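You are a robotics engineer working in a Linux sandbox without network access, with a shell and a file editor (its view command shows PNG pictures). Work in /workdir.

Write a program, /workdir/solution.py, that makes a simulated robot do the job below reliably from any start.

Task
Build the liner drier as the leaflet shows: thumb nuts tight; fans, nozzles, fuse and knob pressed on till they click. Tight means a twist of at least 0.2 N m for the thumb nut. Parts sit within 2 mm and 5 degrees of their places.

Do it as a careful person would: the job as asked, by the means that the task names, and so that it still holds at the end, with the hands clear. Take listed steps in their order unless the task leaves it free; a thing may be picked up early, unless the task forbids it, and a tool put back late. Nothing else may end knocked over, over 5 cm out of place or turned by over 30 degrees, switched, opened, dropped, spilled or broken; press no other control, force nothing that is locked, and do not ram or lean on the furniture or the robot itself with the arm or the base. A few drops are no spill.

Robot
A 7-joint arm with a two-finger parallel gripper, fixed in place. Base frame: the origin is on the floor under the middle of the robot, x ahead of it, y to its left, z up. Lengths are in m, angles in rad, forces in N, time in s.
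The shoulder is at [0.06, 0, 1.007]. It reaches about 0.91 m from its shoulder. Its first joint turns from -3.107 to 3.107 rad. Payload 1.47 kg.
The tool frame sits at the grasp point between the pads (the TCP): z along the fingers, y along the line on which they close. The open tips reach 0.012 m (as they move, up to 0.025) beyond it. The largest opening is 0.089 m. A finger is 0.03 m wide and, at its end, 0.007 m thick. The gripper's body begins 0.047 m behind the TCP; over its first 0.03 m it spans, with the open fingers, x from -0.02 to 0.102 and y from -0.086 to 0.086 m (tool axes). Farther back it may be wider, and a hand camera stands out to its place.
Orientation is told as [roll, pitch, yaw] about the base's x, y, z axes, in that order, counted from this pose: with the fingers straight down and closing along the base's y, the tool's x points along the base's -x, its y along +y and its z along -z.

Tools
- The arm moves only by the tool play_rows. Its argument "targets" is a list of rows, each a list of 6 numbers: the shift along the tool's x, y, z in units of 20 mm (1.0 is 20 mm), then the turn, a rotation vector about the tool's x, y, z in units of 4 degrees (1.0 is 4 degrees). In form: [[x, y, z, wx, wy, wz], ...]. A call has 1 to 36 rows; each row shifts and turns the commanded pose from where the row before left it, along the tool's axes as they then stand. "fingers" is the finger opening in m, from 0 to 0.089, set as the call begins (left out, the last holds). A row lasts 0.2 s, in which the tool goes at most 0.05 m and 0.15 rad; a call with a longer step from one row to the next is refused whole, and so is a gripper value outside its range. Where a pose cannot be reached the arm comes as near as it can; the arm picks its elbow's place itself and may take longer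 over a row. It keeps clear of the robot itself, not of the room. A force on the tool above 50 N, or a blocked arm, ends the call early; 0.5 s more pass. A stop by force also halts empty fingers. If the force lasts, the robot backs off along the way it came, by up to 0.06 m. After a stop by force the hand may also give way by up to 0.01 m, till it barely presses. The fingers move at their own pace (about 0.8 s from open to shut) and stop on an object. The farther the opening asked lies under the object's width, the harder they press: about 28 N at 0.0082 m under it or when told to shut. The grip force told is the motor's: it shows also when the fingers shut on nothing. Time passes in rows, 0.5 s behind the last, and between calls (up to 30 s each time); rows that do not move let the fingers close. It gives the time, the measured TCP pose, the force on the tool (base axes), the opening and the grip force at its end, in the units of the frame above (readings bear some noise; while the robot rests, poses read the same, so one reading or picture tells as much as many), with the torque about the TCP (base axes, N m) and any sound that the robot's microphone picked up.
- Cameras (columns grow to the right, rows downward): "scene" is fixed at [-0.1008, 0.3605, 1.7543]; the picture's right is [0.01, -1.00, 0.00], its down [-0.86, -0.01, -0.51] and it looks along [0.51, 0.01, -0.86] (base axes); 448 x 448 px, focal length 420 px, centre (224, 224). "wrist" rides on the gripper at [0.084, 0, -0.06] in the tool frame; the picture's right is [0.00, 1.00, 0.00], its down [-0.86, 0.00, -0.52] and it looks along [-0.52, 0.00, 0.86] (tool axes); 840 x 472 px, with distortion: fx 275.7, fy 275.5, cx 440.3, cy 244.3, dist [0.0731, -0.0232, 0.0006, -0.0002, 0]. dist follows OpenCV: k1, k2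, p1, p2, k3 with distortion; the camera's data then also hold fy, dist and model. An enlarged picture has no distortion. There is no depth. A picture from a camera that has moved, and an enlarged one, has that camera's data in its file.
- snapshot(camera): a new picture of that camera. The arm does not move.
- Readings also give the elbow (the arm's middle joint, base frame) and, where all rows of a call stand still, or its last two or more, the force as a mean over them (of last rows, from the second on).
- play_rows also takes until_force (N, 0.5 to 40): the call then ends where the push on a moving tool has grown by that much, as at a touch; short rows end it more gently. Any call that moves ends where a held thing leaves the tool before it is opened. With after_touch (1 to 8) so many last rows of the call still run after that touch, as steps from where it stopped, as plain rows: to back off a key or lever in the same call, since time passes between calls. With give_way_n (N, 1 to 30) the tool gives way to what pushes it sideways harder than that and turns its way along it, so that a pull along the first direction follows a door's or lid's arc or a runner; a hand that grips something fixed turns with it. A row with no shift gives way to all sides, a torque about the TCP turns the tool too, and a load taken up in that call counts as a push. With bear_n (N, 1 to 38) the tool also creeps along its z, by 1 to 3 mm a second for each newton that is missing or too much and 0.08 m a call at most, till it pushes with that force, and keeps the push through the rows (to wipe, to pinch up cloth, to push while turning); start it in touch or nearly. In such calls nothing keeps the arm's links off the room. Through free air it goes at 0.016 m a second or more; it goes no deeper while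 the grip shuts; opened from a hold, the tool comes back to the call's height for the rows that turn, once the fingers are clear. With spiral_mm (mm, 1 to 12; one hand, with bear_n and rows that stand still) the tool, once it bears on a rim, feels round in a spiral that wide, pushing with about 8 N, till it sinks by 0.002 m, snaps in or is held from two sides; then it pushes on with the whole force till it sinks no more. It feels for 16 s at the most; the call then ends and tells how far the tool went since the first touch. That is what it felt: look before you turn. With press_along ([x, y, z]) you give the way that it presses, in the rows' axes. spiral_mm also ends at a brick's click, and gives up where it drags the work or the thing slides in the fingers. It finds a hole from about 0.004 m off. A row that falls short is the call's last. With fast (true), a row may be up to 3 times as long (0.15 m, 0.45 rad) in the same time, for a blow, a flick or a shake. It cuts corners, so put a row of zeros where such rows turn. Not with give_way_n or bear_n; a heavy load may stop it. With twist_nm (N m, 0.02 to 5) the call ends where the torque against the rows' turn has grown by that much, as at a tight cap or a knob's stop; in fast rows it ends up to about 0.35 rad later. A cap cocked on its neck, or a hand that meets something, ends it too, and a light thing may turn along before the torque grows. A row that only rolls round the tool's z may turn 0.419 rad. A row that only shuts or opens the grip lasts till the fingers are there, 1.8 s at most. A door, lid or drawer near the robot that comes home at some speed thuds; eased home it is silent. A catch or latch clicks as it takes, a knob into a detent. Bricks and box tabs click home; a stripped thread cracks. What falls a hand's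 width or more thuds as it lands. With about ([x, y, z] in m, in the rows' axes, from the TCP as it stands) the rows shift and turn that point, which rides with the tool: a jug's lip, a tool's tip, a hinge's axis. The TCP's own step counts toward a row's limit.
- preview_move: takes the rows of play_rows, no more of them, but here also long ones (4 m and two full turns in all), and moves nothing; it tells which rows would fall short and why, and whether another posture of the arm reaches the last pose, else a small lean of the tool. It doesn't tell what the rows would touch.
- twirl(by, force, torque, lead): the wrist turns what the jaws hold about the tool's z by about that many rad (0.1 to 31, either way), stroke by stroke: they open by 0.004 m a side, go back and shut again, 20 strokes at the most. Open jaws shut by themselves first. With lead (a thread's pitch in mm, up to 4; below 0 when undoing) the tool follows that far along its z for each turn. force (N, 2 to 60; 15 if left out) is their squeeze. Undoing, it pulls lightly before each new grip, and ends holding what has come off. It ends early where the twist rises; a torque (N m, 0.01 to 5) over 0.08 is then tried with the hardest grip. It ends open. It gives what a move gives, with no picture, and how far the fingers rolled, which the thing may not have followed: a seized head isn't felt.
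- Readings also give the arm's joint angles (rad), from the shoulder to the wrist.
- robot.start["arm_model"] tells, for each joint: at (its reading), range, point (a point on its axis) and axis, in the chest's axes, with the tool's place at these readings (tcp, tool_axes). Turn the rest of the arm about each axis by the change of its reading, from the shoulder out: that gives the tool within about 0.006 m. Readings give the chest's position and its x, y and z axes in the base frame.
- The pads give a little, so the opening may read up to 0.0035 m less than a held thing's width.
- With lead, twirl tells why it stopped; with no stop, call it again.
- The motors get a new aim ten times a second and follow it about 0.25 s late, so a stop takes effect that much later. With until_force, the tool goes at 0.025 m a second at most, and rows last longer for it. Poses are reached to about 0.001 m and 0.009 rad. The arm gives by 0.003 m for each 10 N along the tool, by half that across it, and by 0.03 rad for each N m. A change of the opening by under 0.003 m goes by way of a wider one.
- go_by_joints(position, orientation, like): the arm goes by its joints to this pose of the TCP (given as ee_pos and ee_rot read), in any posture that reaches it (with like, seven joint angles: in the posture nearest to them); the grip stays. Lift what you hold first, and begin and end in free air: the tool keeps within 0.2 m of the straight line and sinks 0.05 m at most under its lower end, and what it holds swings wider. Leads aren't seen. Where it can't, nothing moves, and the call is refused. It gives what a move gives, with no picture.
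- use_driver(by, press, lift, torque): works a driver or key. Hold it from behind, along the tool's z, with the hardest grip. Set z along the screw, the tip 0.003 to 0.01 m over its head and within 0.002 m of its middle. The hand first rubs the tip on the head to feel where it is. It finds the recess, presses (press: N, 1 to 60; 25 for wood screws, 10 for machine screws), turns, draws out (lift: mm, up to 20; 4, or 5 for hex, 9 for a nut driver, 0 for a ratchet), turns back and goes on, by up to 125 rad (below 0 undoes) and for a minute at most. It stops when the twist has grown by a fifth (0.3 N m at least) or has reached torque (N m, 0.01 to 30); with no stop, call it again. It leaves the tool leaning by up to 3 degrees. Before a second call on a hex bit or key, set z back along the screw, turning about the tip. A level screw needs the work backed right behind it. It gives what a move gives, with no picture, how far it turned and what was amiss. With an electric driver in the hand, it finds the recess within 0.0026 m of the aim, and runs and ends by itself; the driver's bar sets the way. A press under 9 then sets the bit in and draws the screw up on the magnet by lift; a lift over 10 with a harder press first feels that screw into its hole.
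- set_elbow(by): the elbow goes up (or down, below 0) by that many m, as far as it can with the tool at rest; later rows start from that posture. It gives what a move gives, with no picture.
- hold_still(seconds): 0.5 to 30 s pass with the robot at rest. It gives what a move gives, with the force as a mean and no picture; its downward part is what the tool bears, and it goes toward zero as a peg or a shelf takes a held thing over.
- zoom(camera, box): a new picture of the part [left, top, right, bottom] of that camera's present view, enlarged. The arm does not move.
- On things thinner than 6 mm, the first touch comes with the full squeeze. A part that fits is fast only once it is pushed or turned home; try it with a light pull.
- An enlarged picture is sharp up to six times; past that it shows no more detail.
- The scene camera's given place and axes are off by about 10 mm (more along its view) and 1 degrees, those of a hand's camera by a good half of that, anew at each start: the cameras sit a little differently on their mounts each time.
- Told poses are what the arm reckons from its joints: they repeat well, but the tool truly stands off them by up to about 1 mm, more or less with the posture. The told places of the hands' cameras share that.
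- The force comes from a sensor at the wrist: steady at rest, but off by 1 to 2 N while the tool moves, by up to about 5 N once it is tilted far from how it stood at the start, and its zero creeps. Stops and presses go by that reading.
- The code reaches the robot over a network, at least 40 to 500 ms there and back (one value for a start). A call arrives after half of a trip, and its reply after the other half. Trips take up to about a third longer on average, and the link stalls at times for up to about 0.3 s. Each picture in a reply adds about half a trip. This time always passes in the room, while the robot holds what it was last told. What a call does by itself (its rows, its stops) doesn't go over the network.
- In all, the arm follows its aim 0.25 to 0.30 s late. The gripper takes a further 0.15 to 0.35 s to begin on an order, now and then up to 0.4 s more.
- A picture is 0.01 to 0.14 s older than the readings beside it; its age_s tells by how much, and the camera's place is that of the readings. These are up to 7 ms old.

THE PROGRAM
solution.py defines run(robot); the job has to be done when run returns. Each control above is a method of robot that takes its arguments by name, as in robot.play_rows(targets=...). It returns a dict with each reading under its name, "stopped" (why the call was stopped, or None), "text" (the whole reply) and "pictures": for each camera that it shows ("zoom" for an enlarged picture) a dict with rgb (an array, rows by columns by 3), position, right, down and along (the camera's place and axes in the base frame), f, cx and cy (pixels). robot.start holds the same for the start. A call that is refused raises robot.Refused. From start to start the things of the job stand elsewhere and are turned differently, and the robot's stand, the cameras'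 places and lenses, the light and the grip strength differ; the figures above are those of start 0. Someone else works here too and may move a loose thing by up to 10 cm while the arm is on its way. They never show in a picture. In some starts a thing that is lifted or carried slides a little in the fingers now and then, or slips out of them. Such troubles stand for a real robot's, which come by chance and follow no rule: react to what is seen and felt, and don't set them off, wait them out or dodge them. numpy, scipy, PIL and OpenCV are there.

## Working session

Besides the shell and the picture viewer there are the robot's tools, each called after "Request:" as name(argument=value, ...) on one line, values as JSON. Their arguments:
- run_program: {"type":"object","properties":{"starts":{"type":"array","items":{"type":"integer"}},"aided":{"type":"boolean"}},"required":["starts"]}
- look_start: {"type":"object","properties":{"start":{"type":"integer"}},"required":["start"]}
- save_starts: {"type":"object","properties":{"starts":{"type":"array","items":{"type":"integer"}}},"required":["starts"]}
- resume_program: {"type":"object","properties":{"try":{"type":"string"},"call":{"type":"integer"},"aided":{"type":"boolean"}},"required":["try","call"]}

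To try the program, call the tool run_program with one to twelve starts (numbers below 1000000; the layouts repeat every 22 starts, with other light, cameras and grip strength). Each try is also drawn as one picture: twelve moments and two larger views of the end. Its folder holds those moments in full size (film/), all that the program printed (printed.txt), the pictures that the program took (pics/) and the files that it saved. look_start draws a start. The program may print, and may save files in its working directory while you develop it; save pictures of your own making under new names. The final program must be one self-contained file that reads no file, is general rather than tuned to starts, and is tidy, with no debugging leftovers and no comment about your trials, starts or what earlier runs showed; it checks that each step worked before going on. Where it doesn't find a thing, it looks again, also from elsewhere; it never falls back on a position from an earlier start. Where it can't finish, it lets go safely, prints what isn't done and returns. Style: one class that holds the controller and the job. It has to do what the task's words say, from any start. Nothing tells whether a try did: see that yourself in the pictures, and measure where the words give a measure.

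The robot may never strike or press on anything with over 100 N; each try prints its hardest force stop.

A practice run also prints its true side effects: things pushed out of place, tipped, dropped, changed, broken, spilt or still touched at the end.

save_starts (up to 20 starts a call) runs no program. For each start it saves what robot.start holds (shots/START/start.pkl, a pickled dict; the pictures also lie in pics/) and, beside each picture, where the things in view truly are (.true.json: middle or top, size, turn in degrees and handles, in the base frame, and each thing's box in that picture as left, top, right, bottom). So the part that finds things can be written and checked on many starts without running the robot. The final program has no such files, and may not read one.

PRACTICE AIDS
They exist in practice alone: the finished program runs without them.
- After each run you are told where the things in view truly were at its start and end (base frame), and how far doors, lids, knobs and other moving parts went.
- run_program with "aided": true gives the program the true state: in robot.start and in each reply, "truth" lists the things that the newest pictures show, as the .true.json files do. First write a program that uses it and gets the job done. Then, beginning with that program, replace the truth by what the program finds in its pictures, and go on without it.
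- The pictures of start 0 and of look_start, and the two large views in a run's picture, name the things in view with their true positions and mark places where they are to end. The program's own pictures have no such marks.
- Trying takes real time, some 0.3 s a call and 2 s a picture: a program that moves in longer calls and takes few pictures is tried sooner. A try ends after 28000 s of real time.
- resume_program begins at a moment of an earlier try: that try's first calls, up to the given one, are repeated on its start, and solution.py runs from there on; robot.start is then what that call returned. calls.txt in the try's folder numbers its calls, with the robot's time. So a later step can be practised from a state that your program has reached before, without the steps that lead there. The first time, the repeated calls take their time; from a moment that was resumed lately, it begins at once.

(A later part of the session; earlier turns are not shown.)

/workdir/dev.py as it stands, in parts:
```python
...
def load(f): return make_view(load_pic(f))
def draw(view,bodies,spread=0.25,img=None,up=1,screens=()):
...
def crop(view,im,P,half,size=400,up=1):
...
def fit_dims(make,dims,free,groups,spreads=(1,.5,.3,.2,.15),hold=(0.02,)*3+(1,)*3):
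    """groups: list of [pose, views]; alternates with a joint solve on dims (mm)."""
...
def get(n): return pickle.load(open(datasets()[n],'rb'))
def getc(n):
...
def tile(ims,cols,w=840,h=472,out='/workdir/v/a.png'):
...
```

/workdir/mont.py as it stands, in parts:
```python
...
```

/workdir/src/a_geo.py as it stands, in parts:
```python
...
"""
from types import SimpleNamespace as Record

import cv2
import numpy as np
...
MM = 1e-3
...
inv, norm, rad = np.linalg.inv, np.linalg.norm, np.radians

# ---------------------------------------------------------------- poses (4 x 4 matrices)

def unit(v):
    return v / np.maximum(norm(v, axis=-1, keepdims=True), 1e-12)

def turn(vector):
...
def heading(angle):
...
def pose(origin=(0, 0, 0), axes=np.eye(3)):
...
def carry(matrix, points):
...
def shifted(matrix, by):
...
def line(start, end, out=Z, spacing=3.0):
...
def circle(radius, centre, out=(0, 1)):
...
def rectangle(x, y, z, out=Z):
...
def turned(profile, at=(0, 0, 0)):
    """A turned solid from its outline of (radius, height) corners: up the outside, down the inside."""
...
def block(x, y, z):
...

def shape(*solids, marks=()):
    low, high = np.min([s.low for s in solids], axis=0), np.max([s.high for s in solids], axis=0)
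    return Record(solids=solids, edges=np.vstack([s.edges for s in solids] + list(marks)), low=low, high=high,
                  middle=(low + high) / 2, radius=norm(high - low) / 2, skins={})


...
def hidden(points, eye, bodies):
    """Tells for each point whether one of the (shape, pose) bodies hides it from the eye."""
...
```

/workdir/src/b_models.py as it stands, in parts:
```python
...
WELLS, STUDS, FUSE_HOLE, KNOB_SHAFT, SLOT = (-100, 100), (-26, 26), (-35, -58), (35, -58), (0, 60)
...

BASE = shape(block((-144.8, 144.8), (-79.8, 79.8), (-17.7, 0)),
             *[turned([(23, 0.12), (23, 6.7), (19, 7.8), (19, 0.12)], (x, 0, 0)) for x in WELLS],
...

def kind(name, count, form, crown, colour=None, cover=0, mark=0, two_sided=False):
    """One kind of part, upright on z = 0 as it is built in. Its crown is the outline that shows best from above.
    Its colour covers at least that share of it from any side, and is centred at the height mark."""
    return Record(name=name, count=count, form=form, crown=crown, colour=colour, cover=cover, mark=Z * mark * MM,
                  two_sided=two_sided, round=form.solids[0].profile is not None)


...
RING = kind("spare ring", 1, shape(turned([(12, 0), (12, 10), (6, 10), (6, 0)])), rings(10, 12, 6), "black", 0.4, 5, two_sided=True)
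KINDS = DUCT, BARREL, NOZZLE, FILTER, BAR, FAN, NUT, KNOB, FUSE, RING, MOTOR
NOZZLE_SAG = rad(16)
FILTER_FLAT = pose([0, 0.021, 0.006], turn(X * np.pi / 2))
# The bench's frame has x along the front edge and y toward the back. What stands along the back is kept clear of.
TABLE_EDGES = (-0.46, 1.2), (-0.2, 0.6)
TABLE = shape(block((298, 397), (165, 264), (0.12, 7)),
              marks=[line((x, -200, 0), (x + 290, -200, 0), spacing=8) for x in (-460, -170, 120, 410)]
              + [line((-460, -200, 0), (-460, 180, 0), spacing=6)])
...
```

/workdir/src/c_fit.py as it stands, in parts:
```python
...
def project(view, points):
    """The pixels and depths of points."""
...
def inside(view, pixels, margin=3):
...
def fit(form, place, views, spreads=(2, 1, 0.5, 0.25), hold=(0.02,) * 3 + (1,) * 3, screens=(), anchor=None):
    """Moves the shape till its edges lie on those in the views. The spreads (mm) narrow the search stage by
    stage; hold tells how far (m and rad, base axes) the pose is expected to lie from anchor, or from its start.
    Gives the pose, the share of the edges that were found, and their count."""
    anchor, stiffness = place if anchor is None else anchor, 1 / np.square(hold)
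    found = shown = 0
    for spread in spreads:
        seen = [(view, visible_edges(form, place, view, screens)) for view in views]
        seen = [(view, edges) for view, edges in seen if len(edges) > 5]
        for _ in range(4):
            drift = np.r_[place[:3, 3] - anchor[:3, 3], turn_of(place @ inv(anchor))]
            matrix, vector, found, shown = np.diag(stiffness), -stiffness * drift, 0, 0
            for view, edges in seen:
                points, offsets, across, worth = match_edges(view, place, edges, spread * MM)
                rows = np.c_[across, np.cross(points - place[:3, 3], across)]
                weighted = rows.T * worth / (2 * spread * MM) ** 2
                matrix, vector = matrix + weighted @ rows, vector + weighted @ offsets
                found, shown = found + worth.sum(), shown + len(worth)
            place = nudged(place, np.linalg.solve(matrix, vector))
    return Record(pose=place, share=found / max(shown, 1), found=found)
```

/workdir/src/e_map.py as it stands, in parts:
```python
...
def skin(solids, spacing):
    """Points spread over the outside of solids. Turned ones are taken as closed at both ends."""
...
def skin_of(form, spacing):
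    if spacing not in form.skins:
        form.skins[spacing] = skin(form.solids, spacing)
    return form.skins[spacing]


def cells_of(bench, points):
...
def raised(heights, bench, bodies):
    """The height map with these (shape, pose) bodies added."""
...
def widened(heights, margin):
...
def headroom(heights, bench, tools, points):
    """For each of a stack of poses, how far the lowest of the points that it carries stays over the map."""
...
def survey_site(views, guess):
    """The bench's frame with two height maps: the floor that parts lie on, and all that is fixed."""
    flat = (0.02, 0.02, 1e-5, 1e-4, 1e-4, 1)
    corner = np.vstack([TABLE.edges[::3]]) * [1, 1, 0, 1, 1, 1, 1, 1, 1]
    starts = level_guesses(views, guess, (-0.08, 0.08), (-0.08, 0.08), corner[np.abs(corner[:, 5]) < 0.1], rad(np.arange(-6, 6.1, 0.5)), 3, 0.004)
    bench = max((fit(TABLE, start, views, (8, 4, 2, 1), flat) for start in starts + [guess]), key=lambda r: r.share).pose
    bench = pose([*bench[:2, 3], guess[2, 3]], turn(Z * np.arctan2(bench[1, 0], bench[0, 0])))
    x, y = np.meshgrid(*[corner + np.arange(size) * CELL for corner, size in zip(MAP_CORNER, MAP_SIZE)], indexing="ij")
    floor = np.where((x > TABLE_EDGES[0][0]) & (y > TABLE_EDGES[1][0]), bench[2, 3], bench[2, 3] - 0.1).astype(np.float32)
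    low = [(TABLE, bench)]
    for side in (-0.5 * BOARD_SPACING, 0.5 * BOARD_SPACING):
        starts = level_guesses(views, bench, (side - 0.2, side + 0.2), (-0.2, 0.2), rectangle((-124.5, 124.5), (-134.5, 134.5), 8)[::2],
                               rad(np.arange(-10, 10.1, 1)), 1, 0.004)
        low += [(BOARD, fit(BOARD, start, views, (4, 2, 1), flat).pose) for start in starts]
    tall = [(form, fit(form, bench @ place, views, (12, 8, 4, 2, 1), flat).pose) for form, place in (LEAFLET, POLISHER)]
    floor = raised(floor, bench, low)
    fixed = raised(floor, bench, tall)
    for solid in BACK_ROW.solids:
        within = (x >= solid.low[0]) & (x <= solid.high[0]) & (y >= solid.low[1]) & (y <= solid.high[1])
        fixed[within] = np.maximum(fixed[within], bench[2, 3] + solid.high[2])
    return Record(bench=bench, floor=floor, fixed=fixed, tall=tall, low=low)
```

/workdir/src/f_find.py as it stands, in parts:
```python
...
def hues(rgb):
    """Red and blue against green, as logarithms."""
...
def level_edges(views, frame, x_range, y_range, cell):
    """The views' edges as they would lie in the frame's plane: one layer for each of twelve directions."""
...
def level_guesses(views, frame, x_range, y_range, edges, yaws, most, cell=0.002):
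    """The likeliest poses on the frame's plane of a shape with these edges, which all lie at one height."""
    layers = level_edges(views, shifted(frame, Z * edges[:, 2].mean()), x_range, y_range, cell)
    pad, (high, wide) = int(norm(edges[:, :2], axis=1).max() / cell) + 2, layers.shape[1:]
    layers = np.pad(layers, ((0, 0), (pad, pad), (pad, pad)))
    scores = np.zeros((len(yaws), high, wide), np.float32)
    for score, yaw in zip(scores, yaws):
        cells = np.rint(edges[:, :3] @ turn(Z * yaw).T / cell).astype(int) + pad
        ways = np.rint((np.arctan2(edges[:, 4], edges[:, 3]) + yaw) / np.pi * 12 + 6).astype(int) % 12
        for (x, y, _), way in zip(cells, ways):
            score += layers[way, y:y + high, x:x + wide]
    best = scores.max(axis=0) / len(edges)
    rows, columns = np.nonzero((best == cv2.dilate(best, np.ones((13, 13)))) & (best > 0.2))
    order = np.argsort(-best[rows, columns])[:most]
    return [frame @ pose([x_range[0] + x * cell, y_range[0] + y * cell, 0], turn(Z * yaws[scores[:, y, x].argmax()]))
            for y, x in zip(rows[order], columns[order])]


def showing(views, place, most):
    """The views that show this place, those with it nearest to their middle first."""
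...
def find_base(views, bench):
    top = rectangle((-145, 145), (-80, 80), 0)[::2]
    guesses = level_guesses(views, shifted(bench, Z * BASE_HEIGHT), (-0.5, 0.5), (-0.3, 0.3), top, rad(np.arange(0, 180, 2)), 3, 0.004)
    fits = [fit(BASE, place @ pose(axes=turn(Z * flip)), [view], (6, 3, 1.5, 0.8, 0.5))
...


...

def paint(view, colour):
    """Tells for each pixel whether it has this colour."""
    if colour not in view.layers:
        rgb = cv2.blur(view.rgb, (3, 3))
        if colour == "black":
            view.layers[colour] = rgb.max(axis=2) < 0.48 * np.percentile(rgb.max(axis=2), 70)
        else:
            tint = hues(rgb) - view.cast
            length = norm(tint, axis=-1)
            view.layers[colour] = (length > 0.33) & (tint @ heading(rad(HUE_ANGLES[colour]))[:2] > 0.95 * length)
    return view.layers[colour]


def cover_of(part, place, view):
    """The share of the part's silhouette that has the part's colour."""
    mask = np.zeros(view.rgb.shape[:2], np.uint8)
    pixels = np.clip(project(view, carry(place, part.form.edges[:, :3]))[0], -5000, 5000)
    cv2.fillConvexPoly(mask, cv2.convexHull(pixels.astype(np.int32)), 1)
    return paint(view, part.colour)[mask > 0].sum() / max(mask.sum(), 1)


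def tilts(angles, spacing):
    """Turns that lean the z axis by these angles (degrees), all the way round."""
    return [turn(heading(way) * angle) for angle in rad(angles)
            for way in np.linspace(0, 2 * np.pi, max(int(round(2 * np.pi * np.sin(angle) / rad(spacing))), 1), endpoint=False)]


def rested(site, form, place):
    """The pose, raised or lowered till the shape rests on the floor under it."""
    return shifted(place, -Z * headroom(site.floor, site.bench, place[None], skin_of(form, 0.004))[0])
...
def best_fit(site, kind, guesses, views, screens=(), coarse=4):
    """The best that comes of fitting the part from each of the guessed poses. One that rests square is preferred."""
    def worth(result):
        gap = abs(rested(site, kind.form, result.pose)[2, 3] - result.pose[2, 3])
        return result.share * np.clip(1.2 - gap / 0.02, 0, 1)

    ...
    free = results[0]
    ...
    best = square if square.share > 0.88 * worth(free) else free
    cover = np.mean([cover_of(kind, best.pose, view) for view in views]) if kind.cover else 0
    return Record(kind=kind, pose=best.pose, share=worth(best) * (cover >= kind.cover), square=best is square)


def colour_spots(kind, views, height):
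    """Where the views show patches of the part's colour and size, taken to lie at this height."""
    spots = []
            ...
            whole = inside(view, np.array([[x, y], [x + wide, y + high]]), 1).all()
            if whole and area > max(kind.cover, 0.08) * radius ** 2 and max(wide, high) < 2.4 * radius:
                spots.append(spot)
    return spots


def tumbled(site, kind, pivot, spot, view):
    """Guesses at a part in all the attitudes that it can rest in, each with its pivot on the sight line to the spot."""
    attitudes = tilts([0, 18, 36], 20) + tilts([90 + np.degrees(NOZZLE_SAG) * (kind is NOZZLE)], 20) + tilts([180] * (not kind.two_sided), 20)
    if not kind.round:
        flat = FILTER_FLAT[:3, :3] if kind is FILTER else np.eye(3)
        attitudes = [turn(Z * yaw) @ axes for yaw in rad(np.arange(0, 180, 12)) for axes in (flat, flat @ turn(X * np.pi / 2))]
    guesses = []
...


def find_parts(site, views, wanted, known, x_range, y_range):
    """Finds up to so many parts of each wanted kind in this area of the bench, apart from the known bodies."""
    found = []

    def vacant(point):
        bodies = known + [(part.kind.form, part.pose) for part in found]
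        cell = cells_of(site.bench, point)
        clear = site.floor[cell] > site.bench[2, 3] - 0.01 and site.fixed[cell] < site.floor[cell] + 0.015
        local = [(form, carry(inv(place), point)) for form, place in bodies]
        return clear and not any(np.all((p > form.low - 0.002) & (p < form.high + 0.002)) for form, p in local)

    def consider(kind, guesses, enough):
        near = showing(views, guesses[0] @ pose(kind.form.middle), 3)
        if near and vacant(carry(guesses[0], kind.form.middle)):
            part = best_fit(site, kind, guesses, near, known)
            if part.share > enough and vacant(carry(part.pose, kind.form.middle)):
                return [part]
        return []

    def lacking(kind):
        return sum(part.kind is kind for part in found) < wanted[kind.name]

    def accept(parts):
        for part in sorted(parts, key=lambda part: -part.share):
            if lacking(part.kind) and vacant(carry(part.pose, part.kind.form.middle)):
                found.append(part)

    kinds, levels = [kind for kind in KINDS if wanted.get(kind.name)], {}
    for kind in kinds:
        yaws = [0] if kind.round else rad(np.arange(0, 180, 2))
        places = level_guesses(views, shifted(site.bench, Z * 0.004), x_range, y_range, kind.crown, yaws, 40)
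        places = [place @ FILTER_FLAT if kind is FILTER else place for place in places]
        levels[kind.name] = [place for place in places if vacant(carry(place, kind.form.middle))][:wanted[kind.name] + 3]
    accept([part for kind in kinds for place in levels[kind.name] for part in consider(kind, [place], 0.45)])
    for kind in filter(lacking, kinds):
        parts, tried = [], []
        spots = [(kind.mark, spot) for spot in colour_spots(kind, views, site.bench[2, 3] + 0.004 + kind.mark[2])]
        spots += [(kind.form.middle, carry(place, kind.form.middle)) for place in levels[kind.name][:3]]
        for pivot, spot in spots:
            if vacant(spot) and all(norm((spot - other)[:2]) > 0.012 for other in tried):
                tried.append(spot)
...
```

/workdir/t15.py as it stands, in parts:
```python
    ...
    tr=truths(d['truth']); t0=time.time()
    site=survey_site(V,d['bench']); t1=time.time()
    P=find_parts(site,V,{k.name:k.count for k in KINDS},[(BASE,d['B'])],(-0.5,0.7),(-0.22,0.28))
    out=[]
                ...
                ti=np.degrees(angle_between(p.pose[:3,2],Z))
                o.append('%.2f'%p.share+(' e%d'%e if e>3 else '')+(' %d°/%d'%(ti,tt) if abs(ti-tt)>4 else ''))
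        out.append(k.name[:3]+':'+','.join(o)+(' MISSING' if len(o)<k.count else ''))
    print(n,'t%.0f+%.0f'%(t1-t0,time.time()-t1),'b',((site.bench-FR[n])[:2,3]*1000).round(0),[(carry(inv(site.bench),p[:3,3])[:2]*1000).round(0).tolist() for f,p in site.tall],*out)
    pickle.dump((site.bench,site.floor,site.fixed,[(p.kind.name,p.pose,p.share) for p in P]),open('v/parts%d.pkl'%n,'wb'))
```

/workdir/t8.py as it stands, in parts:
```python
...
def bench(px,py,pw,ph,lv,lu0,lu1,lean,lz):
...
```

```bash
cd /workdir && python3 - <<'EOF'
s=open('src/a_geo.py').read()
s=s.replace('''def shape(*solids, marks=()):
    low, high = np.min([s.low for s in solids], axis=0), np.max([s.high for s in solids], axis=0)
    return Record(solids=solids, edges=np.vstack([s.edges for s in solids] + list(marks)), low=low, high=high,
                  middle=(low + high) / 2, radius=norm(high - low) / 2, skins={})''','''def shape(*solids, marks=(), bulk=()):
    """Marks are further edges on the solids; bulk takes up room but shows no edges and hides nothing."""
    whole = [*solids, *bulk]
    low, high = np.min([s.low for s in whole], axis=0), np.max([s.high for s in whole], axis=0)
    return Record(solids=solids, whole=whole, edges=np.vstack([s.edges for s in solids] + list(marks)), low=low, high=high,
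                  middle=(low + high) / 2, radius=norm(high - low) / 2, skins={})''')
open('src/a_geo.py','w').write(s)
s=open('src/e_map.py').read()
s=s.replace("skin(form.solids, spacing)","skin(form.whole, spacing)")
s=s.replace('''    corner = np.vstack([TABLE.edges[::3]]) * [1, 1, 0, 1, 1, 1, 1, 1, 1]
    starts = level_guesses(views, guess, (-0.08, 0.08), (-0.08, 0.08), corner[np.abs(corner[:, 5]) < 0.1], rad(np.arange(-6, 6.1, 0.5)), 3, 0.004)
''','''    starts = level_guesses(views, guess, (-0.1, 0.1), (-0.1, 0.1), TABLE.edges[TABLE.edges[:, 2] < 0.2 * MM][::2],
                           rad(np.arange(-8, 8.1, 0.5)), 3, 0.004)
''').replace("(side - 0.2, side + 0.2), (-0.2, 0.2)","(side - 0.12, side + 0.12), (-0.12, 0.12)")
open('src/e_map.py','w').write(s)

s=open('src/b_models.py').read()
a=s.index('def kind('); b=s.index('KINDS = ')
s=s[:a]+'''def kind(name, count, form, crown, colour=None, patches=(), two_sided=False):
    """One kind of part, upright on z = 0 as it is built in. Its crown is the outline that shows best from above;
    its patches are samples of the faces that have its colour."""
    patches = np.vstack([np.empty((0, 9)), *patches])
    return Record(name=name, count=count, form=form, crown=crown, colour=colour, patches=patches, two_sided=two_sided,
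                  round=form.solids[0].profile is not None, mark=patches[:, :3].mean(axis=0) if len(patches) else form.middle)


def rings(height, *radii, out=(0, 1)):
    return np.vstack([circle(radius, Z * height, out) for radius in radii])


def belts(*corners):
    return np.vstack([circle(radius, Z * height, (1, 0)) for radius, height in corners])


def window(x, z):
    corners = np.array([(-x, 6, z), (x, 6, z), (x, 6, 42 - z), (-x, 6, 42 - z)])
    return np.vstack([line(corners[i - 1] * [1, y, 1], corners[i] * [1, y, 1], Y * y) for i in range(4) for y in (-1, 1)])


HUE_ANGLES = {"red": 1, "orange": -43, "yellow": -79, "teal": 174, "blue": 121}
MOTOR = kind("motor", 2, shape(turned([(0, 0), (14, 0), (14, 24), (14, 34), (14, 37), (13, 38), (2, 38), (2, 49.2),
                                       (1.2, 50), (0, 50)])), rings(38, 13.5), "blue", [belts((14, 28), (14, 30))])
FAN = kind("fan", 2, shape(turned([(21, 0), (21, 11), (19, 11), (19, 0)]),
                           turned([(0, 0), (8, 0), (8, 12.4), (6, 16), (0, 16)])), rings(11, 21, 19, 8))
DUCT = kind("duct", 2, shape(turned([(33, 0), (33, 3.2), (27, 3.2), (27, 66), (24.2, 66), (24.2, 0)])), rings(66, 27, 24.2), "black")
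BAR = kind("clamp bar", 1, shape(block((-71.4, 71.4), (-10.85, 10.85), (0, 8.65)), marks=[circle(3.5, (x, 0, 8.65)) for x in STUDS]),
           rectangle((-71.4, 71.4), (-10.85, 10.85), 8.65), two_sided=True)
NUT = kind("thumb nut", 2, shape(turned([(12.9, 0), (12.9, 12), (3.8, 12), (3.8, 0)])),
           rings(12, 12.9, 3.8), "yellow", [rings(12, 8), belts((12.9, 4), (12.9, 8))], two_sided=True)
KNOB = kind("knob", 1, shape(turned([(0, 0), (13, 0), (13, 12), (12.75, 12), (12.75, 15.3), (11.25, 17), (0, 17)])),
            rings(16, 12.5), "yellow", [rings(17, 1, 2, 8), belts((12.75, 14))])
FUSE = kind("fuse", 1, shape(turned([(0, 0), (5, 0), (5, 16), (9, 16), (9, 28.8), (7.8, 30), (0, 30)])),
            rings(29, 8.7), "red", [rings(30, 5), belts((9, 19), (9, 25))])
FILTER = kind("filter", 1, shape(block((-35, 35), (-6, 6), (0, 42)), marks=[window(31, 6)]),
              rectangle((-35, 35), (-21, 21), 12), "blue", [window(33, 3)], two_sided=True)
BARREL = kind("heater barrel", 2, shape(turned([(23, 0), (23, 9), (27, 9), (27, 26), (27, 36), (23.5, 36), (23.5, 26), (19, 26), (19, 0)])),
              rings(36, 27, 23.5), "orange", [rings(36, 25.2), belts((27, 14), (27, 21), (27, 31))])
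NOZZLE = kind("nozzle", 2, shape(turned([(23, 0), (23, 9), (27, 9), (27, 24), (17, 58.8), (13.4, 58.8), (20, 24), (20, 0)]),
                                 bulk=[turned([(0, 58), (15, 58), (11, 65), (4, 69), (0, 69)])]),
              rings(58.8, 17, 13.4), "teal", [belts((27, 16)), rings(33, 24.5, out=(3, 1)), rings(47, 20.5, out=(3, 1))])
RING = kind("spare ring", 1, shape(turned([(12, 0), (12, 10), (6, 10), (6, 0)])), rings(10, 12, 6), "black", [rings(10, 9)], two_sided=True)
'''+s[b:]
open('src/b_models.py','w').write(s)

s=open('src/f_find.py').read()
s=s.replace('''    layers = level_edges(views, shifted(frame, Z * edges[:, 2].mean()), x_range, y_range, cell)
    pad, (high, wide) = int(norm(edges[:, :2], axis=1).max() / cell) + 2, layers.shape[1:]
    layers = np.pad(layers, ((0, 0), (pad, pad), (pad, pad)))
''','''    pad = int(norm(edges[:, :2], axis=1).max() / cell) + 2
    border = np.array([-pad, pad]) * cell
    layers = level_edges(views, shifted(frame, Z * edges[:, 2].mean()), x_range + border, y_range + border, cell)
    high, wide = np.subtract(layers.shape[1:], 2 * pad)
''').replace("(-0.5, 0.5), (-0.3, 0.3), top","(-0.35, 0.35), (-0.2, 0.2), top")
a=s.index('def cover_of('); b=s.index('def tilts(')
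s=s[:a]+'''def colour_share(kind, place, views, screens=()):
    """The share of the part's coloured patches, of those that the views should show, that do have its colour."""
    points, normals, hits = carry(place, kind.patches[:, :3]), kind.patches[:, 6:] @ place[:3, :3].T, [[True]]
    for view in views if len(points) else ():
        eye, pixels = view.camera[:3, 3], project(view, points)[0]
        shown = inside(view, pixels) & (np.sum(normals * unit(eye - points), axis=1) > 0.25)
        shown &= ~hidden(points + 0.5 * MM * normals, eye, [(kind.form, place), *view.screens, *screens])
        hits.append(paint(view, kind.colour)[tuple(np.rint(pixels[shown]).astype(int).T[::-1])])
    return np.concatenate(hits).mean()


'''+s[b:]
s=s.replace('''    cover = np.mean([cover_of(kind, best.pose, view) for view in views]) if kind.cover else 0
    return Record(kind=kind, pose=best.pose, share=worth(best) * (cover >= kind.cover), square=best is square)''','''    colour = colour_share(kind, best.pose, views, screens)
    return Record(kind=kind, pose=best.pose, share=worth(best) * min(colour / 0.6, 1), square=best is square, colour=colour)''')
s=s.replace("area > max(kind.cover, 0.08) * radius ** 2","area > 0.03 * radius ** 2")
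s=s.replace("tilts([180] * (not kind.two_sided), 20)","tilts([180] * (not kind.two_sided and kind not in (MOTOR, NOZZLE)), 20)")
s=s.replace("clear = site.floor[cell] > site.bench[2, 3] - 0.01 and site.fixed[cell] < site.floor[cell] + 0.015","clear = point[2] > site.fixed[cell] - 0.005 and carry(inv(site.bench), point)[1] > TABLE_EDGES[1][0] - 0.02")
s=s.replace("consider(kind, [place], 0.45)","consider(kind, [place], 0.38 if kind is MOTOR else 0.45)")
open('src/f_find.py','w').write(s)
s=open('src/a_geo.py').read()
s=s.replace('''from types import SimpleNamespace as Record

import cv2''','''import cv2''').replace('''

# ---------------------------------------------------------------- poses''','''

class Record:
    def __init__(s,**k): s.__dict__.update(k)


# ---------------------------------------------------------------- poses''') if 0 else s
open('src/a_geo.py','w').write(s)
s=open('src/f_find.py').read()
s=s.replace("kind not in (MOTOR, NOZZLE)","kind is not MOTOR and kind is not NOZZLE")
open('src/f_find.py','w').write(s)
EOF
sed -i "s/o.append('%.2f'%p.share+/o.append('%.2f'%p.share+(' c%.1f'%p.colour if p.colour<.75 else '')+/" t15.py
export OMP_NUM_THREADS=1; (python3 t15.py 0 1 2 3 4 5 6 > v/o1.txt 2>&1 &  python3 t15.py 7 8 10 11 15 16 19 > v/o2.txt 2>&1; wait); cat v/o1.txt v/o2.txt
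```

```text
0 t2+18 b [0. 0.] [[-1.0, 195.0], [199.0, 241.0]] duc:0.69,0.58 hea:0.59,0.56 noz:0.56,0.48 fil:0.38 cla:0.73 e3 6°/0 fan:0.57,0.48 e5 13°/0 thu:0.57,0.48 kno:0.48 fus:0.60 spa:0.46 mot:0.42,0.39 c0.7
1 t2+12 b [-0. -0.] [[0.0, 196.0], [201.0, 240.0]] duc:0.58,0.58 hea:0.63,0.61 noz:0.63,0.61 fil:0.63 cla:0.82 fan:0.59,0.46 thu:0.67 4°/0,0.51 kno:0.61 fus:0.58 spa:0.46 mot:0.54 e4,0.44 e3
2 t1+16 b [ 0. -0.] [[-2.0, 210.0], [199.0, 240.0]] duc:0.66,0.48 hea:0.68,0.60 noz:0.66,0.57 fil:0.56 94°/90 cla:0.71 4°/0 fan:0.61,0.61 thu:0.65 c0.7 4°/0,0.62 kno:0.62 fus:0.65 spa:0.99 87°/0 mot:0.51,0.45
3 t2+18 b [0. 0.] [[-0.0, 195.0], [201.0, 241.0]] duc:0.68,0.65 hea:0.62,0.59 noz:0.61,0.47 fil:0.66 cla:0.55 fan:0.55,0.51 thu:0.65 5°/0,0.54 kno:0.62 fus:0.66 spa:0.94 95°/0 mot:0.47 MISSING
4 t1+11 b [0. 0.] [[-0.0, 195.0], [199.0, 240.0]] duc:0.67,0.64 hea:0.60,0.58 noz:0.65,0.52 fil:0.51 cla:0.66 fan:0.67,0.55 e3 18°/12 thu:0.63 5°/0,0.60 kno:0.61 fus:0.61 spa:0.45 8°/0 mot:0.46,0.40
5 t1+20 b [0. 0.] [[-0.0, 195.0], [199.0, 241.0]] duc:0.71,0.71 hea:0.61,0.56 noz:0.65,0.62 fil:0.56 cla:0.77 e3 fan:0.59,0.58 thu:0.63,0.54 kno:0.56 c0.5 fus:0.69 spa:0.63 75°/0 mot:0.46 c0.7,0.45
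6 t2+12 b [ 0. -0.] [[-0.0, 195.0], [199.0, 240.0]] duc:0.61,0.59 hea:0.63,0.60 noz:0.55,0.48 fil:0.56 cla:0.75 fan:0.59,0.54 thu:0.68 e3 5°/0,0.57 kno:0.64 fus:0.63 spa:0.45 c0.6 mot:0.43 c0.5 MISSING
7 t2+12 b [0. 0.] [[-1.0, 195.0], [200.0, 240.0]] duc:0.63,0.59 hea:0.67,0.59 noz:0.62,0.47 fil:0.57 cla:0.61 fan:0.64,0.54 thu:0.54 38°/33,0.52 37°/32 kno:0.58 fus:0.66 spa:0.46 mot:0.45,0.45
8 t2+21 b [-0. -0.] [[0.0, 196.0], [201.0, 240.0]] duc:0.61,0.56 hea:0.60,0.55 noz:0.56,0.54 fil:0.53 cla:0.76 fan:0.59,0.54 thu:0.67,0.49 kno:0.57 fus:0.68 spa:0.54 50°/0 mot:0.49,0.47 c0.6
10 t1+22 b [0. 0.] [[-5.0, 197.0], [199.0, 241.0]] duc:0.68,0.65 hea:0.67,0.65 noz:0.59,0.53 fil:0.55 cla:0.51 e6 4°/25 fan:0.64,0.63 thu:0.54,0.53 c0.6 6°/0 kno:0.68 6°/0 fus:0.66 spa:0.56 80°/0 mot:0.51,0.48
11 t1+19 b [ 0. -0.] [[-2.0, 196.0], [198.0, 241.0]] duc:0.70,0.64 hea:0.59,0.54 noz:0.49,0.48 fil:0.52 cla:0.77 4°/0 fan:0.65,0.51 e4 11°/0 thu:0.57 5°/0,0.60 e3 44°/40 kno:0.55 fus:0.59 spa:0.62 88°/0 mot:0.46 c0.6 MISSING
15 t1+27 b [-0. -0.] [[-0.0, 194.0], [201.0, 239.0]] duc:0.63,0.57 e3 hea:0.51,0.45 noz:0.54,0.45 fil:0.55 e3 cla:0.45 fan:0.67,0.48 thu:0.53,0.47 kno:0.57 fus:0.60 spa:0.50 7°/0 mot:0.43 MISSING
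16 t2+10 b [0. 0.] [[-0.0, 195.0], [200.0, 241.0]] duc:0.75,0.68 hea:0.68,0.61 noz:0.59,0.57 fil:0.63 cla:0.85 fan:0.63,0.60 thu:0.57,0.54 kno:0.60 fus:0.55 spa:0.49 c0.7 mot:0.63,0.47
19 t2+12 b [-0.  0.] [[-0.0, 196.0], [200.0, 241.0]] duc:0.67,0.60 hea:0.63,0.55 noz:0.53,0.45 fil:0.53 cla:0.68 5°/0 fan:0.65,0.56 thu:0.60,0.60 kno:0.58 fus:0.55 spa:0.46 mot: MISSING
```

```bash
cd /workdir && python3 - <<'EOF'
s=open('src/f_find.py').read()
s=s.replace("axis=1) > 0.25)\n        shown &=","axis=1) > 0.4)\n        shown &=")
a=s.index('def find_parts(')
s=s[:a]+'''def find_parts(site, views, wanted, known, x_range, y_range):
    """Finds so many parts of each wanted kind, or fewer, in this area of the bench and apart from the known bodies."""
    found = []

    def vacant(point):
        bodies = known + [(part.kind.form, part.pose) for part in found]
        on_bench = point[2] > site.fixed[cells_of(site.bench, point)] - 0.005 and carry(inv(site.bench), point)[1] > TABLE_EDGES[1][0] - 0.02
        local = [(form, carry(inv(place), point)) for form, place in bodies]
        return on_bench and not any(np.all((p > form.low - 0.002) & (p < form.high + 0.002)) for form, p in local)

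    def lacking(kind):
        return wanted.get(kind.name, 0) - sum(part.kind is kind for part in found)

    def accept(parts, enough):
        for part in sorted(parts, key=lambda part: -part.share):
            if part.share > enough and lacking(part.kind) and vacant(carry(part.pose, part.kind.form.middle)):
                found.append(part)

    doubtful = {}
    for kind in filter(lacking, KINDS):
        yaws = [0] if kind.round else rad(np.arange(0, 180, 2))
        places = level_guesses(views, shifted(site.bench, Z * 0.004), x_range, y_range, kind.crown, yaws, 60)
        doubtful[kind.name] = parts = []
        for place in [place @ FILTER_FLAT if kind is FILTER else place for place in places]:
            near = showing(views, place @ pose(kind.form.middle), 3)
            if near and lacking(kind) and len(parts) < kind.count + 4 and vacant(carry(place, kind.form.middle)):
                parts.append(best_fit(site, kind, [place], near, known))
                accept(parts[-1:], 0.5)
    for kind in filter(lacking, KINDS):
        parts, tried = sorted(doubtful[kind.name], key=lambda part: -part.share), []
        spots = [(kind.form.middle, carry(part.pose, kind.form.middle)) for part in parts if 0.3 < part.share < 0.5]
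        spots += [(kind.mark, spot) for spot in colour_spots(kind, views, site.bench[2, 3] + 0.004 + kind.mark[2])]
        for pivot, spot in spots if kind is not RING else ():
            near = showing(views, pose(spot), 3)
            if near and vacant(spot) and all(norm((spot - other)[:2]) > 0.015 for other in tried):
                tried.append(spot)
                parts.append(best_fit(site, kind, tumbled(site, kind, pivot, spot, near[0]), near, known))
        accept(parts, 0.33)
    return found


'''
open('src/f_find.py','w').write(s)
s=open('src/c_fit.py').read()
s=s.replace("share=found / max(shown, 1)","share=found / max(shown, 60)")
open('src/c_fit.py','w').write(s)
EOF
export OMP_NUM_THREADS=1; (python3 t15.py 0 1 2 3 4 5 6 > v/o1.txt 2>&1 &  python3 t15.py 7 8 10 11 15 16 19 > v/o2.txt 2>&1; wait); cat v/o1.txt v/o2.txt | sed 's/ b \[.*\]\]//'
```

```text
0 t2+20 duc:0.58,0.69 hea:0.56,0.59 noz:0.56,0.48 fil:0.45 94°/90 cla:0.73 e3 6°/0 fan:0.57,0.48 e5 13°/0 thu:0.57,0.48 kno:0.50 179°/0 fus:0.60 spa:0.46 mot:0.46 e272 6°/90,0.42
1 t2+12 duc:0.58,0.58 hea:0.63,0.61 noz:0.61,0.63 fil:0.63 cla:0.82 fan:0.59,0.46 thu:0.67 4°/0,0.51 kno:0.61 fus:0.58 spa:0.46 mot:0.54 e4,0.44 e3
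2 t2+23 duc:0.66,0.59 hea:0.68,0.60 noz:0.66,0.57 fil:0.56 94°/90 cla:0.71 4°/0 fan:0.61,0.61 thu:0.65 c0.6 4°/0,0.62 kno:0.62 fus:0.65 spa:0.45 c0.7 mot:0.51,0.45
3 t2+12 duc:0.65,0.68 hea:0.62,0.59 noz:0.61,0.49 fil:0.66 cla:0.55 fan:0.51,0.55 thu:0.65 5°/0,0.54 kno:0.62 fus:0.66 spa:0.41 mot:0.47,0.42
4 t2+14 duc:0.64,0.67 hea:0.58,0.60 noz:0.65,0.51 fil:0.51 cla:0.66 fan:0.55 e3 18°/12,0.67 thu:0.60,0.63 5°/0 kno:0.61 fus:0.60 spa:0.45 8°/0 mot:0.46,0.40
5 t2+12 duc:0.71,0.71 hea:0.56,0.61 noz:0.65,0.62 fil:0.56 cla:0.77 e3 fan:0.59,0.58 thu:0.54 c0.7,0.63 kno:0.52 c0.5 fus:0.69 spa: MISSING mot:0.46,0.45
6 t2+17 duc:0.61,0.59 hea:0.60,0.63 noz:0.55,0.54 fil:0.56 cla:0.75 fan:0.54,0.59 thu:0.57,0.68 e3 5°/0 kno:0.64 fus:0.63 spa:0.45 c0.6 mot:0.49,0.45
7 t2+14 duc:0.63,0.59 hea:0.67,0.59 noz:0.62,0.50 fil:0.57 cla:0.61 fan:0.64,0.54 thu:0.54 38°/33,0.52 37°/32 kno:0.58 fus:0.66 spa:0.46 mot:0.45,0.45
8 t2+14 duc:0.56,0.61 hea:0.60,0.44 e5 165°/15 noz:0.56,0.54 fil:0.53 cla:0.76 fan:0.59,0.54 thu:0.67,0.49 kno:0.57 fus:0.68 spa:0.38 mot:0.51,0.51
10 t2+14 duc:0.68,0.65 hea:0.65,0.67 noz:0.53,0.59 fil:0.55 cla:0.51 e6 4°/25 fan:0.63,0.64 thu:0.54,0.54 e156 6°/0 kno:0.41 c0.5 e155 16°/0 fus:0.66 spa:0.45 mot:0.51,0.48
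11 t2+15 duc:0.64,0.70 hea:0.59,0.54 noz:0.49,0.48 fil:0.52 cla:0.77 4°/0 fan:0.51 e4 11°/0,0.65 thu:0.57 5°/0,0.60 e3 44°/40 kno:0.55 fus:0.59 spa:0.44 mot:0.47,0.45
15 t2+22 duc:0.63,0.57 e3 hea:0.51,0.44 noz:0.54,0.45 fil:0.55 e3 cla:0.55 e827 90°/0 fan:0.67,0.54 e4 12°/0 thu:0.53,0.48 kno:0.57 fus:0.60 spa:0.41 mot:0.49,0.45 e143 10°/0
16 t2+12 duc:0.68,0.75 hea:0.68,0.61 noz:0.59,0.57 fil:0.63 cla:0.85 fan:0.63,0.60 thu:0.54,0.57 kno:0.60 fus:0.55 spa:0.49 c0.7 mot:0.63,0.50
19 t2+19 duc:0.67,0.60 hea:0.55,0.63 noz:0.53,0.45 fil:0.53 cla:0.68 5°/0 fan:0.56,0.65 thu:0.60,0.60 kno:0.58 fus:0.55 spa:0.46 mot:0.46 e3,0.45
```

```bash
cd /workdir && cat > t16.py <<'EOF'
from dev import *
KN={k.name:k for k in KINDS}
ims=[]
for n,name,i in ((0,'motor',0),(15,'motor',1),(15,'clamp bar',0),(10,'thumb nut',1),(5,'knob',0),(1,'spare ring',0),(0,'fan',1),(0,'filter',0)):
    d=getc(n); P=[p for p in pickle.load(open('v/parts%d.pkl'%n,'rb'))[3] if p[0]==name][i]; k=KN[name]
    for v in showing(d['views'],P[1],2)+d['views'][:0]:
        ims.append(crop(v,draw(v,[(k.form,P[1])],0.5,up=4),carry(P[1],k.form.middle),k.form.radius*1.3,210,4))
    if len(ims)%2: ims.append(ims[-1]*0)
tile(ims,8,210,210)
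EOF
python3 t16.py
```

```text
(no output)
```

View /workdir/v/a.png

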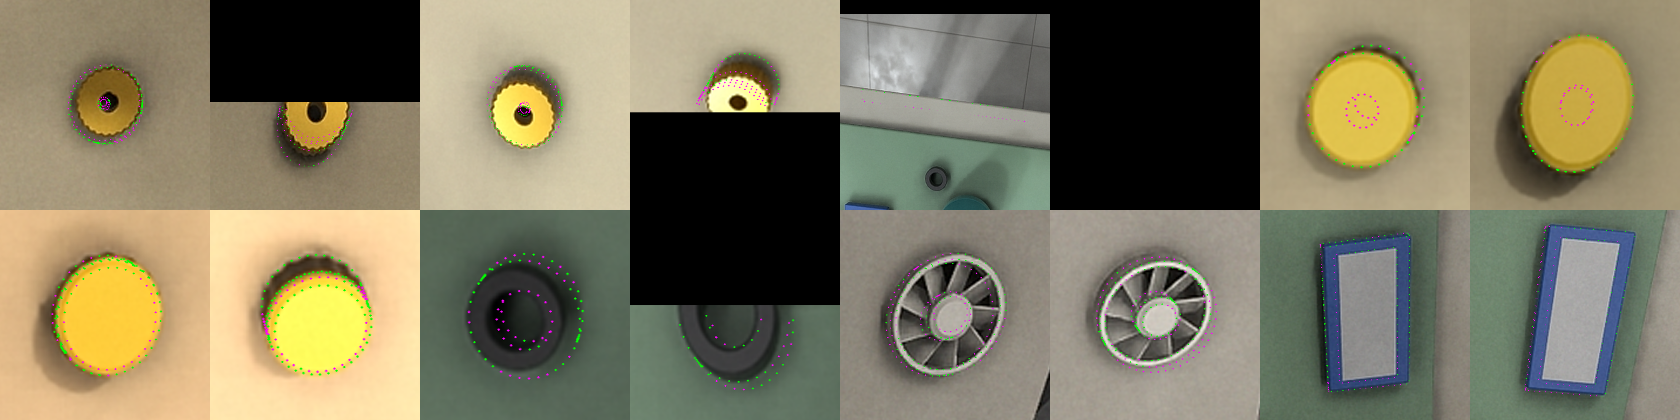

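```bash
cd /workdir && cat > t17.py <<'EOF'
from dev import *
G=[]
for n in (2,4,6,7,10,16,19):
    d=getc(n); P=[p for p in pickle.load(open('v/parts%d.pkl'%n,'rb'))[3] if p[0]=='spare ring'][0]
    G.append([pose([*P[1][:2,3],0.748]),showing(d['views'],P[1],3)])
D=fit_dims(lambda R,r,H:shape(turned([(R,0),(R,H),(r,H),(r,0)])),dict(R=12,r=6,H=14),['R','r','H'],G,spreads=(2,2,1.5,1,1,.5),hold=(.01,.01,1e-5,1e-4,1e-4,.1))
EOF
python3 t17.py
python3 - <<'EOF'
s=open('src/b_models.py').read()
s=s.replace('''def kind(name, count, form, crown, colour=None, patches=(), two_sided=False):
    """One kind of part, upright on z = 0 as it is built in. Its crown is the outline that shows best from above;
    its patches are samples of the faces that have its colour."""
    patches = np.vstack([np.empty((0, 9)), *patches])
    return Record(name=name, count=count, form=form, crown=crown, colour=colour, patches=patches, two_sided=two_sided,''','''def kind(name, count, form, crown, colour=None, patches=(), blanks=(), two_sided=False):
    """One kind of part, upright on z = 0 as it is built in. Its crown is the outline that shows best from above;
    its patches are samples of faces that have its colour, its blanks of faces that do not."""
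    patches, blanks = (np.vstack([np.empty((0, 9)), *samples]) for samples in (patches, blanks))
    return Record(name=name, count=count, form=form, crown=crown, colour=colour, patches=patches, blanks=blanks, two_sided=two_sided,''')
s=s.replace('"yellow", [rings(12, 8), belts((12.9, 4), (12.9, 8))], two_sided','"yellow", [rings(12, 8), rings(0, 8, out=(0, -1))], [rings(12, 1, 2)], two_sided')
s=s.replace('[rings(17, 1, 2, 8), belts((12.75, 14))]','[rings(17, 1, 2, 3)], [rings(0, 8, out=(0, -1)), belts((13, 5))]')
s=s.replace('"yellow": -79','"yellow": -83').replace("FAN, NUT, KNOB,","FAN, KNOB, NUT,")
open('src/b_models.py','w').write(s)
s=open('src/f_find.py').read()
a=s.index('def paint('); b=s.index('def tilts(')
s=s[:a]+'''def paint(view, colour):
    """Tells for each pixel whether it has this colour."""
    if colour not in view.layers:
        rgb = cv2.blur(view.rgb, (3, 3))
        tint, light = hues(rgb) - view.cast, rgb.max(axis=2) / np.percentile(rgb.max(axis=2), 80)
        length = norm(tint, axis=-1)
        if colour == "black":
            view.layers[colour] = light < 0.48
        else:
            view.layers[colour] = (length > 0.33) & (tint @ heading(rad(HUE_ANGLES[colour]))[:2] > 0.94 * length)
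            view.layers[colour] &= light > 0.4 * (colour == "yellow")
    return view.layers[colour]


def colour_match(kind, place, views, screens=()):
    """How well (0 to 1) the views have the part's colour where it should show, and lack it where it should not."""
    match = 1
    for samples, expected in ((kind.patches, True), (kind.blanks, False)):
        points, normals, hits = carry(place, samples[:, :3]), samples[:, 6:] @ place[:3, :3].T, [[True] * 3]
        for view in views if len(points) else ():
            eye, pixels = view.camera[:3, 3], project(view, points)[0]
            shown = inside(view, pixels) & (np.sum(normals * unit(eye - points), axis=1) > 0.4)
            shown &= ~hidden(points + 0.5 * MM * normals, eye, [(kind.form, place), *view.screens, *screens])
            hits.append(paint(view, kind.colour)[tuple(np.rint(pixels[shown]).astype(int).T[::-1])] == expected)
        match *= min(np.concatenate(hits).mean() / 0.65, 1)
    return match


'''+s[b:]
s=s.replace('''        return result.share * np.clip(1.2 - gap / 0.02, 0, 1)''','''        return result.share * np.clip(1.2 - gap / 0.02, 0, 1) * (0.85 if result.pose[2, 2] < -0.5 else 1)''')
s=s.replace('''    colour = colour_share(kind, best.pose, views, screens)
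    return Record(kind=kind, pose=best.pose, share=worth(best) * min(colour / 0.6, 1), square''','''    colour = colour_match(kind, best.pose, views, screens)
    return Record(kind=kind, pose=best.pose, share=worth(best) * colour, square''')
s=s.replace('''        bodies = known + [(part.kind.form, part.pose) for part in found]
        on_bench = point[2] > site.fixed[cells_of(site.bench, point)] - 0.005 and carry(inv(site.bench), point)[1] > TABLE_EDGES[1][0] - 0.02
        local = [(form, carry(inv(place), point)) for form, place in bodies]
        return on_bench and not any(np.all((p > form.low - 0.002) & (p < form.high + 0.002)) for form, p in local)
''','''        on_bench = np.all(carry(inv(site.bench), point)[:2] > TABLE_CORNER - 0.004)
        return on_bench and taken[cells_of(site.bench, point)] < site.floor[cells_of(site.bench, point)] + 0.007
''').replace('''    found = []

    def vacant''','''    found, taken = [], raised(site.fixed, site.bench, known)

    def vacant''').replace('''                found.append(part)

    doubtful''','''                found.append(part)
                taken[:] = raised(taken, site.bench, [(part.kind.form, part.pose)])

    doubtful''')
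s=s.replace("for axes in (flat, flat @ turn(X * np.pi / 2))]","for axes in (flat, np.eye(3))[:1 + (kind is FILTER)]]")
open('src/f_find.py','w').write(s)
s=open('src/b_models.py').read()
s=s.replace("TABLE_EDGES = (-0.46, 1.2), (-0.2, 0.6)","TABLE_CORNER = np.array([-0.46, -0.2])")
open('src/b_models.py','w').write(s)
s=open('src/e_map.py').read()
s=s.replace("(x > TABLE_EDGES[0][0]) & (y > TABLE_EDGES[1][0])","(x > TABLE_CORNER[0]) & (y > TABLE_CORNER[1])")
open('src/e_map.py','w').write(s)
EOF
```

```text
{'R': (10.63, 0.05), 'r': (6.53, 0.06), 'H': (9.1, 0.31)}
```

```bash
cd /workdir && python3 - <<'EOF'
s=open('src/b_models.py').read()
s=s.replace('''shape(turned([(12, 0), (12, 10), (6, 10), (6, 0)])), rings(10, 12, 6), "black", [rings(10, 9)]''','''shape(turned([(10.6, 0), (10.6, 10), (6.4, 10), (6.4, 0)])), rings(10, 10.6, 6.4), "black", [rings(10, 8.5)]''')
s=s.replace('''BASE = shape(block((-144.8, 144.8), (-79.8, 79.8), (-17.7, 0)),''','''SLAB = shape(block((-144.8, 144.8), (-79.8, 79.8), (-17.7, 0)))
BASE = shape(*SLAB.solids,''')
open('src/b_models.py','w').write(s)
s=open('src/e_map.py').read()
s=s.replace('''    return Record(bench=bench, floor=floor, fixed=fixed, tall=tall, low=low)
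''','''    return Record(bench=bench, bare_floor=floor, bare_fixed=fixed, tall=tall)


def stand_base(site, base):
    """Adds the base to the site's maps. The floor is kept twice, with its steps drawn in and drawn out a little."""
    floor = raised(site.bare_floor, site.bench, [(SLAB, base)])
    site.floor, site.brim = -widened(-floor, 0.004), widened(floor, 0.004)
    site.fixed = raised(site.bare_fixed, site.bench, [(BASE, base)])
''')
open('src/e_map.py','w').write(s)
s=open('src/f_find.py').read()
s=s.replace('''        gap = abs(rested(site, kind.form, result.pose)[2, 3] - result.pose[2, 3])
        return result.share * np.clip(1.2 - gap / 0.02, 0, 1)''','''        over, under = (headroom(heights, site.bench, result.pose[None], skin_of(kind.form, 0.004))[0] for heights in (site.brim, site.floor))
        return result.share * np.clip(1.15 - max(over, -under) / 0.015, 0, 1)''')
s=s.replace('''    found, taken = [], raised(site.fixed, site.bench, known)
''','''    found, taken = [], raised(np.where(site.fixed > site.brim + 0.006, 2, 0).astype(np.float32), site.bench, known)
''').replace('''        return on_bench and taken[cells_of(site.bench, point)] < site.floor[cells_of(site.bench, point)] + 0.007
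''','''        return on_bench and not taken[cells_of(site.bench, point)] and point[2] > site.floor[cells_of(site.bench, point)] - 0.005
''').replace("near, known)","near, screens)").replace("    doubtful = {}\n","    doubtful, screens = {}, known + [(SLAB, site.base)]\n")
open('src/f_find.py','w').write(s)
s=open('src/e_map.py').read()
s=s.replace("    site.fixed = raised(site.bare_fixed, site.bench, [(BASE, base)])","    site.base, site.fixed = base, raised(site.bare_fixed, site.bench, [(BASE, base)])")
open('src/e_map.py','w').write(s)
s=open('t15.py').read()
s=s.replace("t1=time.time()","stand_base(site,d['B']); t1=time.time()").replace("[(BASE,d['B'])]","[]").replace("site.floor,site.fixed","site.bare_floor,site.bare_fixed")
open('t15.py','w').write(s)
EOF
export OMP_NUM_THREADS=1; (python3 t15.py 0 1 2 3 4 5 6 > v/o1.txt 2>&1 &  python3 t15.py 7 8 10 11 15 16 19 > v/o2.txt 2>&1; wait); cat v/o1.txt v/o2.txt | sed 's/ b \[.*\]\]//'
```

```text
0 t2+18 duc:0.57,0.69 hea:0.56,0.59 noz:0.56,0.46 fil:0.44 94°/90 cla:0.73 e3 6°/0 fan:0.57,0.48 e5 13°/0 kno:0.49 thu:0.57,0.48 fus:0.60 spa:0.75 mot:0.42,0.38
1 t3+19 duc:0.58,0.58 hea:0.63,0.61 noz:0.61,0.63 fil:0.52 cla:0.82 fan:0.59,0.46 kno:0.61 thu:0.67 4°/0,0.51 fus:0.58 spa:0.69 mot:0.49 e4,0.44 e3
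2 t2+20 duc:0.66,0.59 hea:0.68,0.60 noz:0.66,0.57 fil:0.56 94°/90 cla:0.71 4°/0 fan:0.61,0.61 kno:0.62 thu:0.62,0.43 c0.7 4°/0 fus:0.65 spa:0.67 mot:0.51,0.45
3 t2+12 duc:0.65,0.68 hea:0.62,0.59 noz:0.61,0.49 fil:0.55 cla:0.55 fan:0.51,0.55 kno:0.62 thu:0.65 5°/0,0.54 fus:0.66 spa:0.58 mot:0.47,0.42
4 t2+16 duc:0.64,0.67 hea:0.58,0.60 noz:0.65,0.49 fil:0.51 cla:0.66 fan:0.55 e3 18°/12,0.67 kno:0.61 thu:0.60,0.54 fus:0.60 spa:0.64 mot:0.46,0.40
5 t2+15 duc:0.71,0.71 hea:0.56,0.61 noz:0.65,0.62 fil:0.49 cla:0.77 e3 fan:0.59,0.58 kno:0.62 thu:0.50,0.63 fus:0.69 spa:0.59 mot:0.46,0.45
6 t2+13 duc:0.61,0.59 hea:0.60,0.63 noz:0.55,0.48 fil:0.56 cla:0.75 fan:0.54,0.59 kno:0.64 thu:0.57,0.59 fus:0.63 spa:0.52 mot:0.49,0.45
7 t2+20 duc:0.63,0.59 hea:0.67,0.59 noz:0.62,0.50 fil:0.49 cla:0.61 fan:0.64,0.54 kno:0.58 thu:0.55 38°/33,0.53 37°/32 fus:0.66 spa:0.77 mot:0.45,0.45
8 t2+17 duc:0.56,0.61 hea:0.60,0.36 e5 0°/15 noz:0.56,0.54 fil:0.53 cla:0.76 fan:0.59,0.54 kno:0.57 thu:0.67,0.50 fus:0.68 spa:0.59 mot:0.51,0.51
10 t2+12 duc:0.68,0.65 hea:0.65,0.67 noz:0.53,0.59 fil:0.47 cla:0.69 fan:0.63,0.64 kno:0.68 6°/0 thu:0.54,0.35 c0.7 6°/0 fus:0.66 spa:0.65 mot:0.51,0.48
11 t2+15 duc:0.64,0.70 hea:0.59,0.54 noz:0.49,0.49 fil:0.52 cla:0.77 4°/0 fan:0.51 e4 11°/0,0.65 kno:0.55 thu:0.57 5°/0,0.56 e3 44°/40 fus:0.59 spa:0.61 mot:0.47,0.45
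15 t3+24 duc:0.63,0.57 e3 hea:0.51,0.44 noz:0.54,0.45 fil:0.48 e3 cla:0.45 fan:0.67,0.55 e4 12°/0 kno:0.57 thu:0.53,0.48 fus:0.60 spa:0.62 mot:0.49,0.43
16 t2+11 duc:0.68,0.77 hea:0.68,0.61 noz:0.59,0.57 fil:0.51 cla:0.85 fan:0.63,0.60 kno:0.60 thu:0.54,0.57 fus:0.55 spa:0.64 mot:0.63,0.50
19 t2+12 duc:0.67,0.60 hea:0.55,0.58 noz:0.53,0.45 fil:0.53 cla:0.68 5°/0 fan:0.56,0.65 kno:0.58 thu:0.60,0.60 fus:0.55 spa:0.59 mot:0.45,0.41
```

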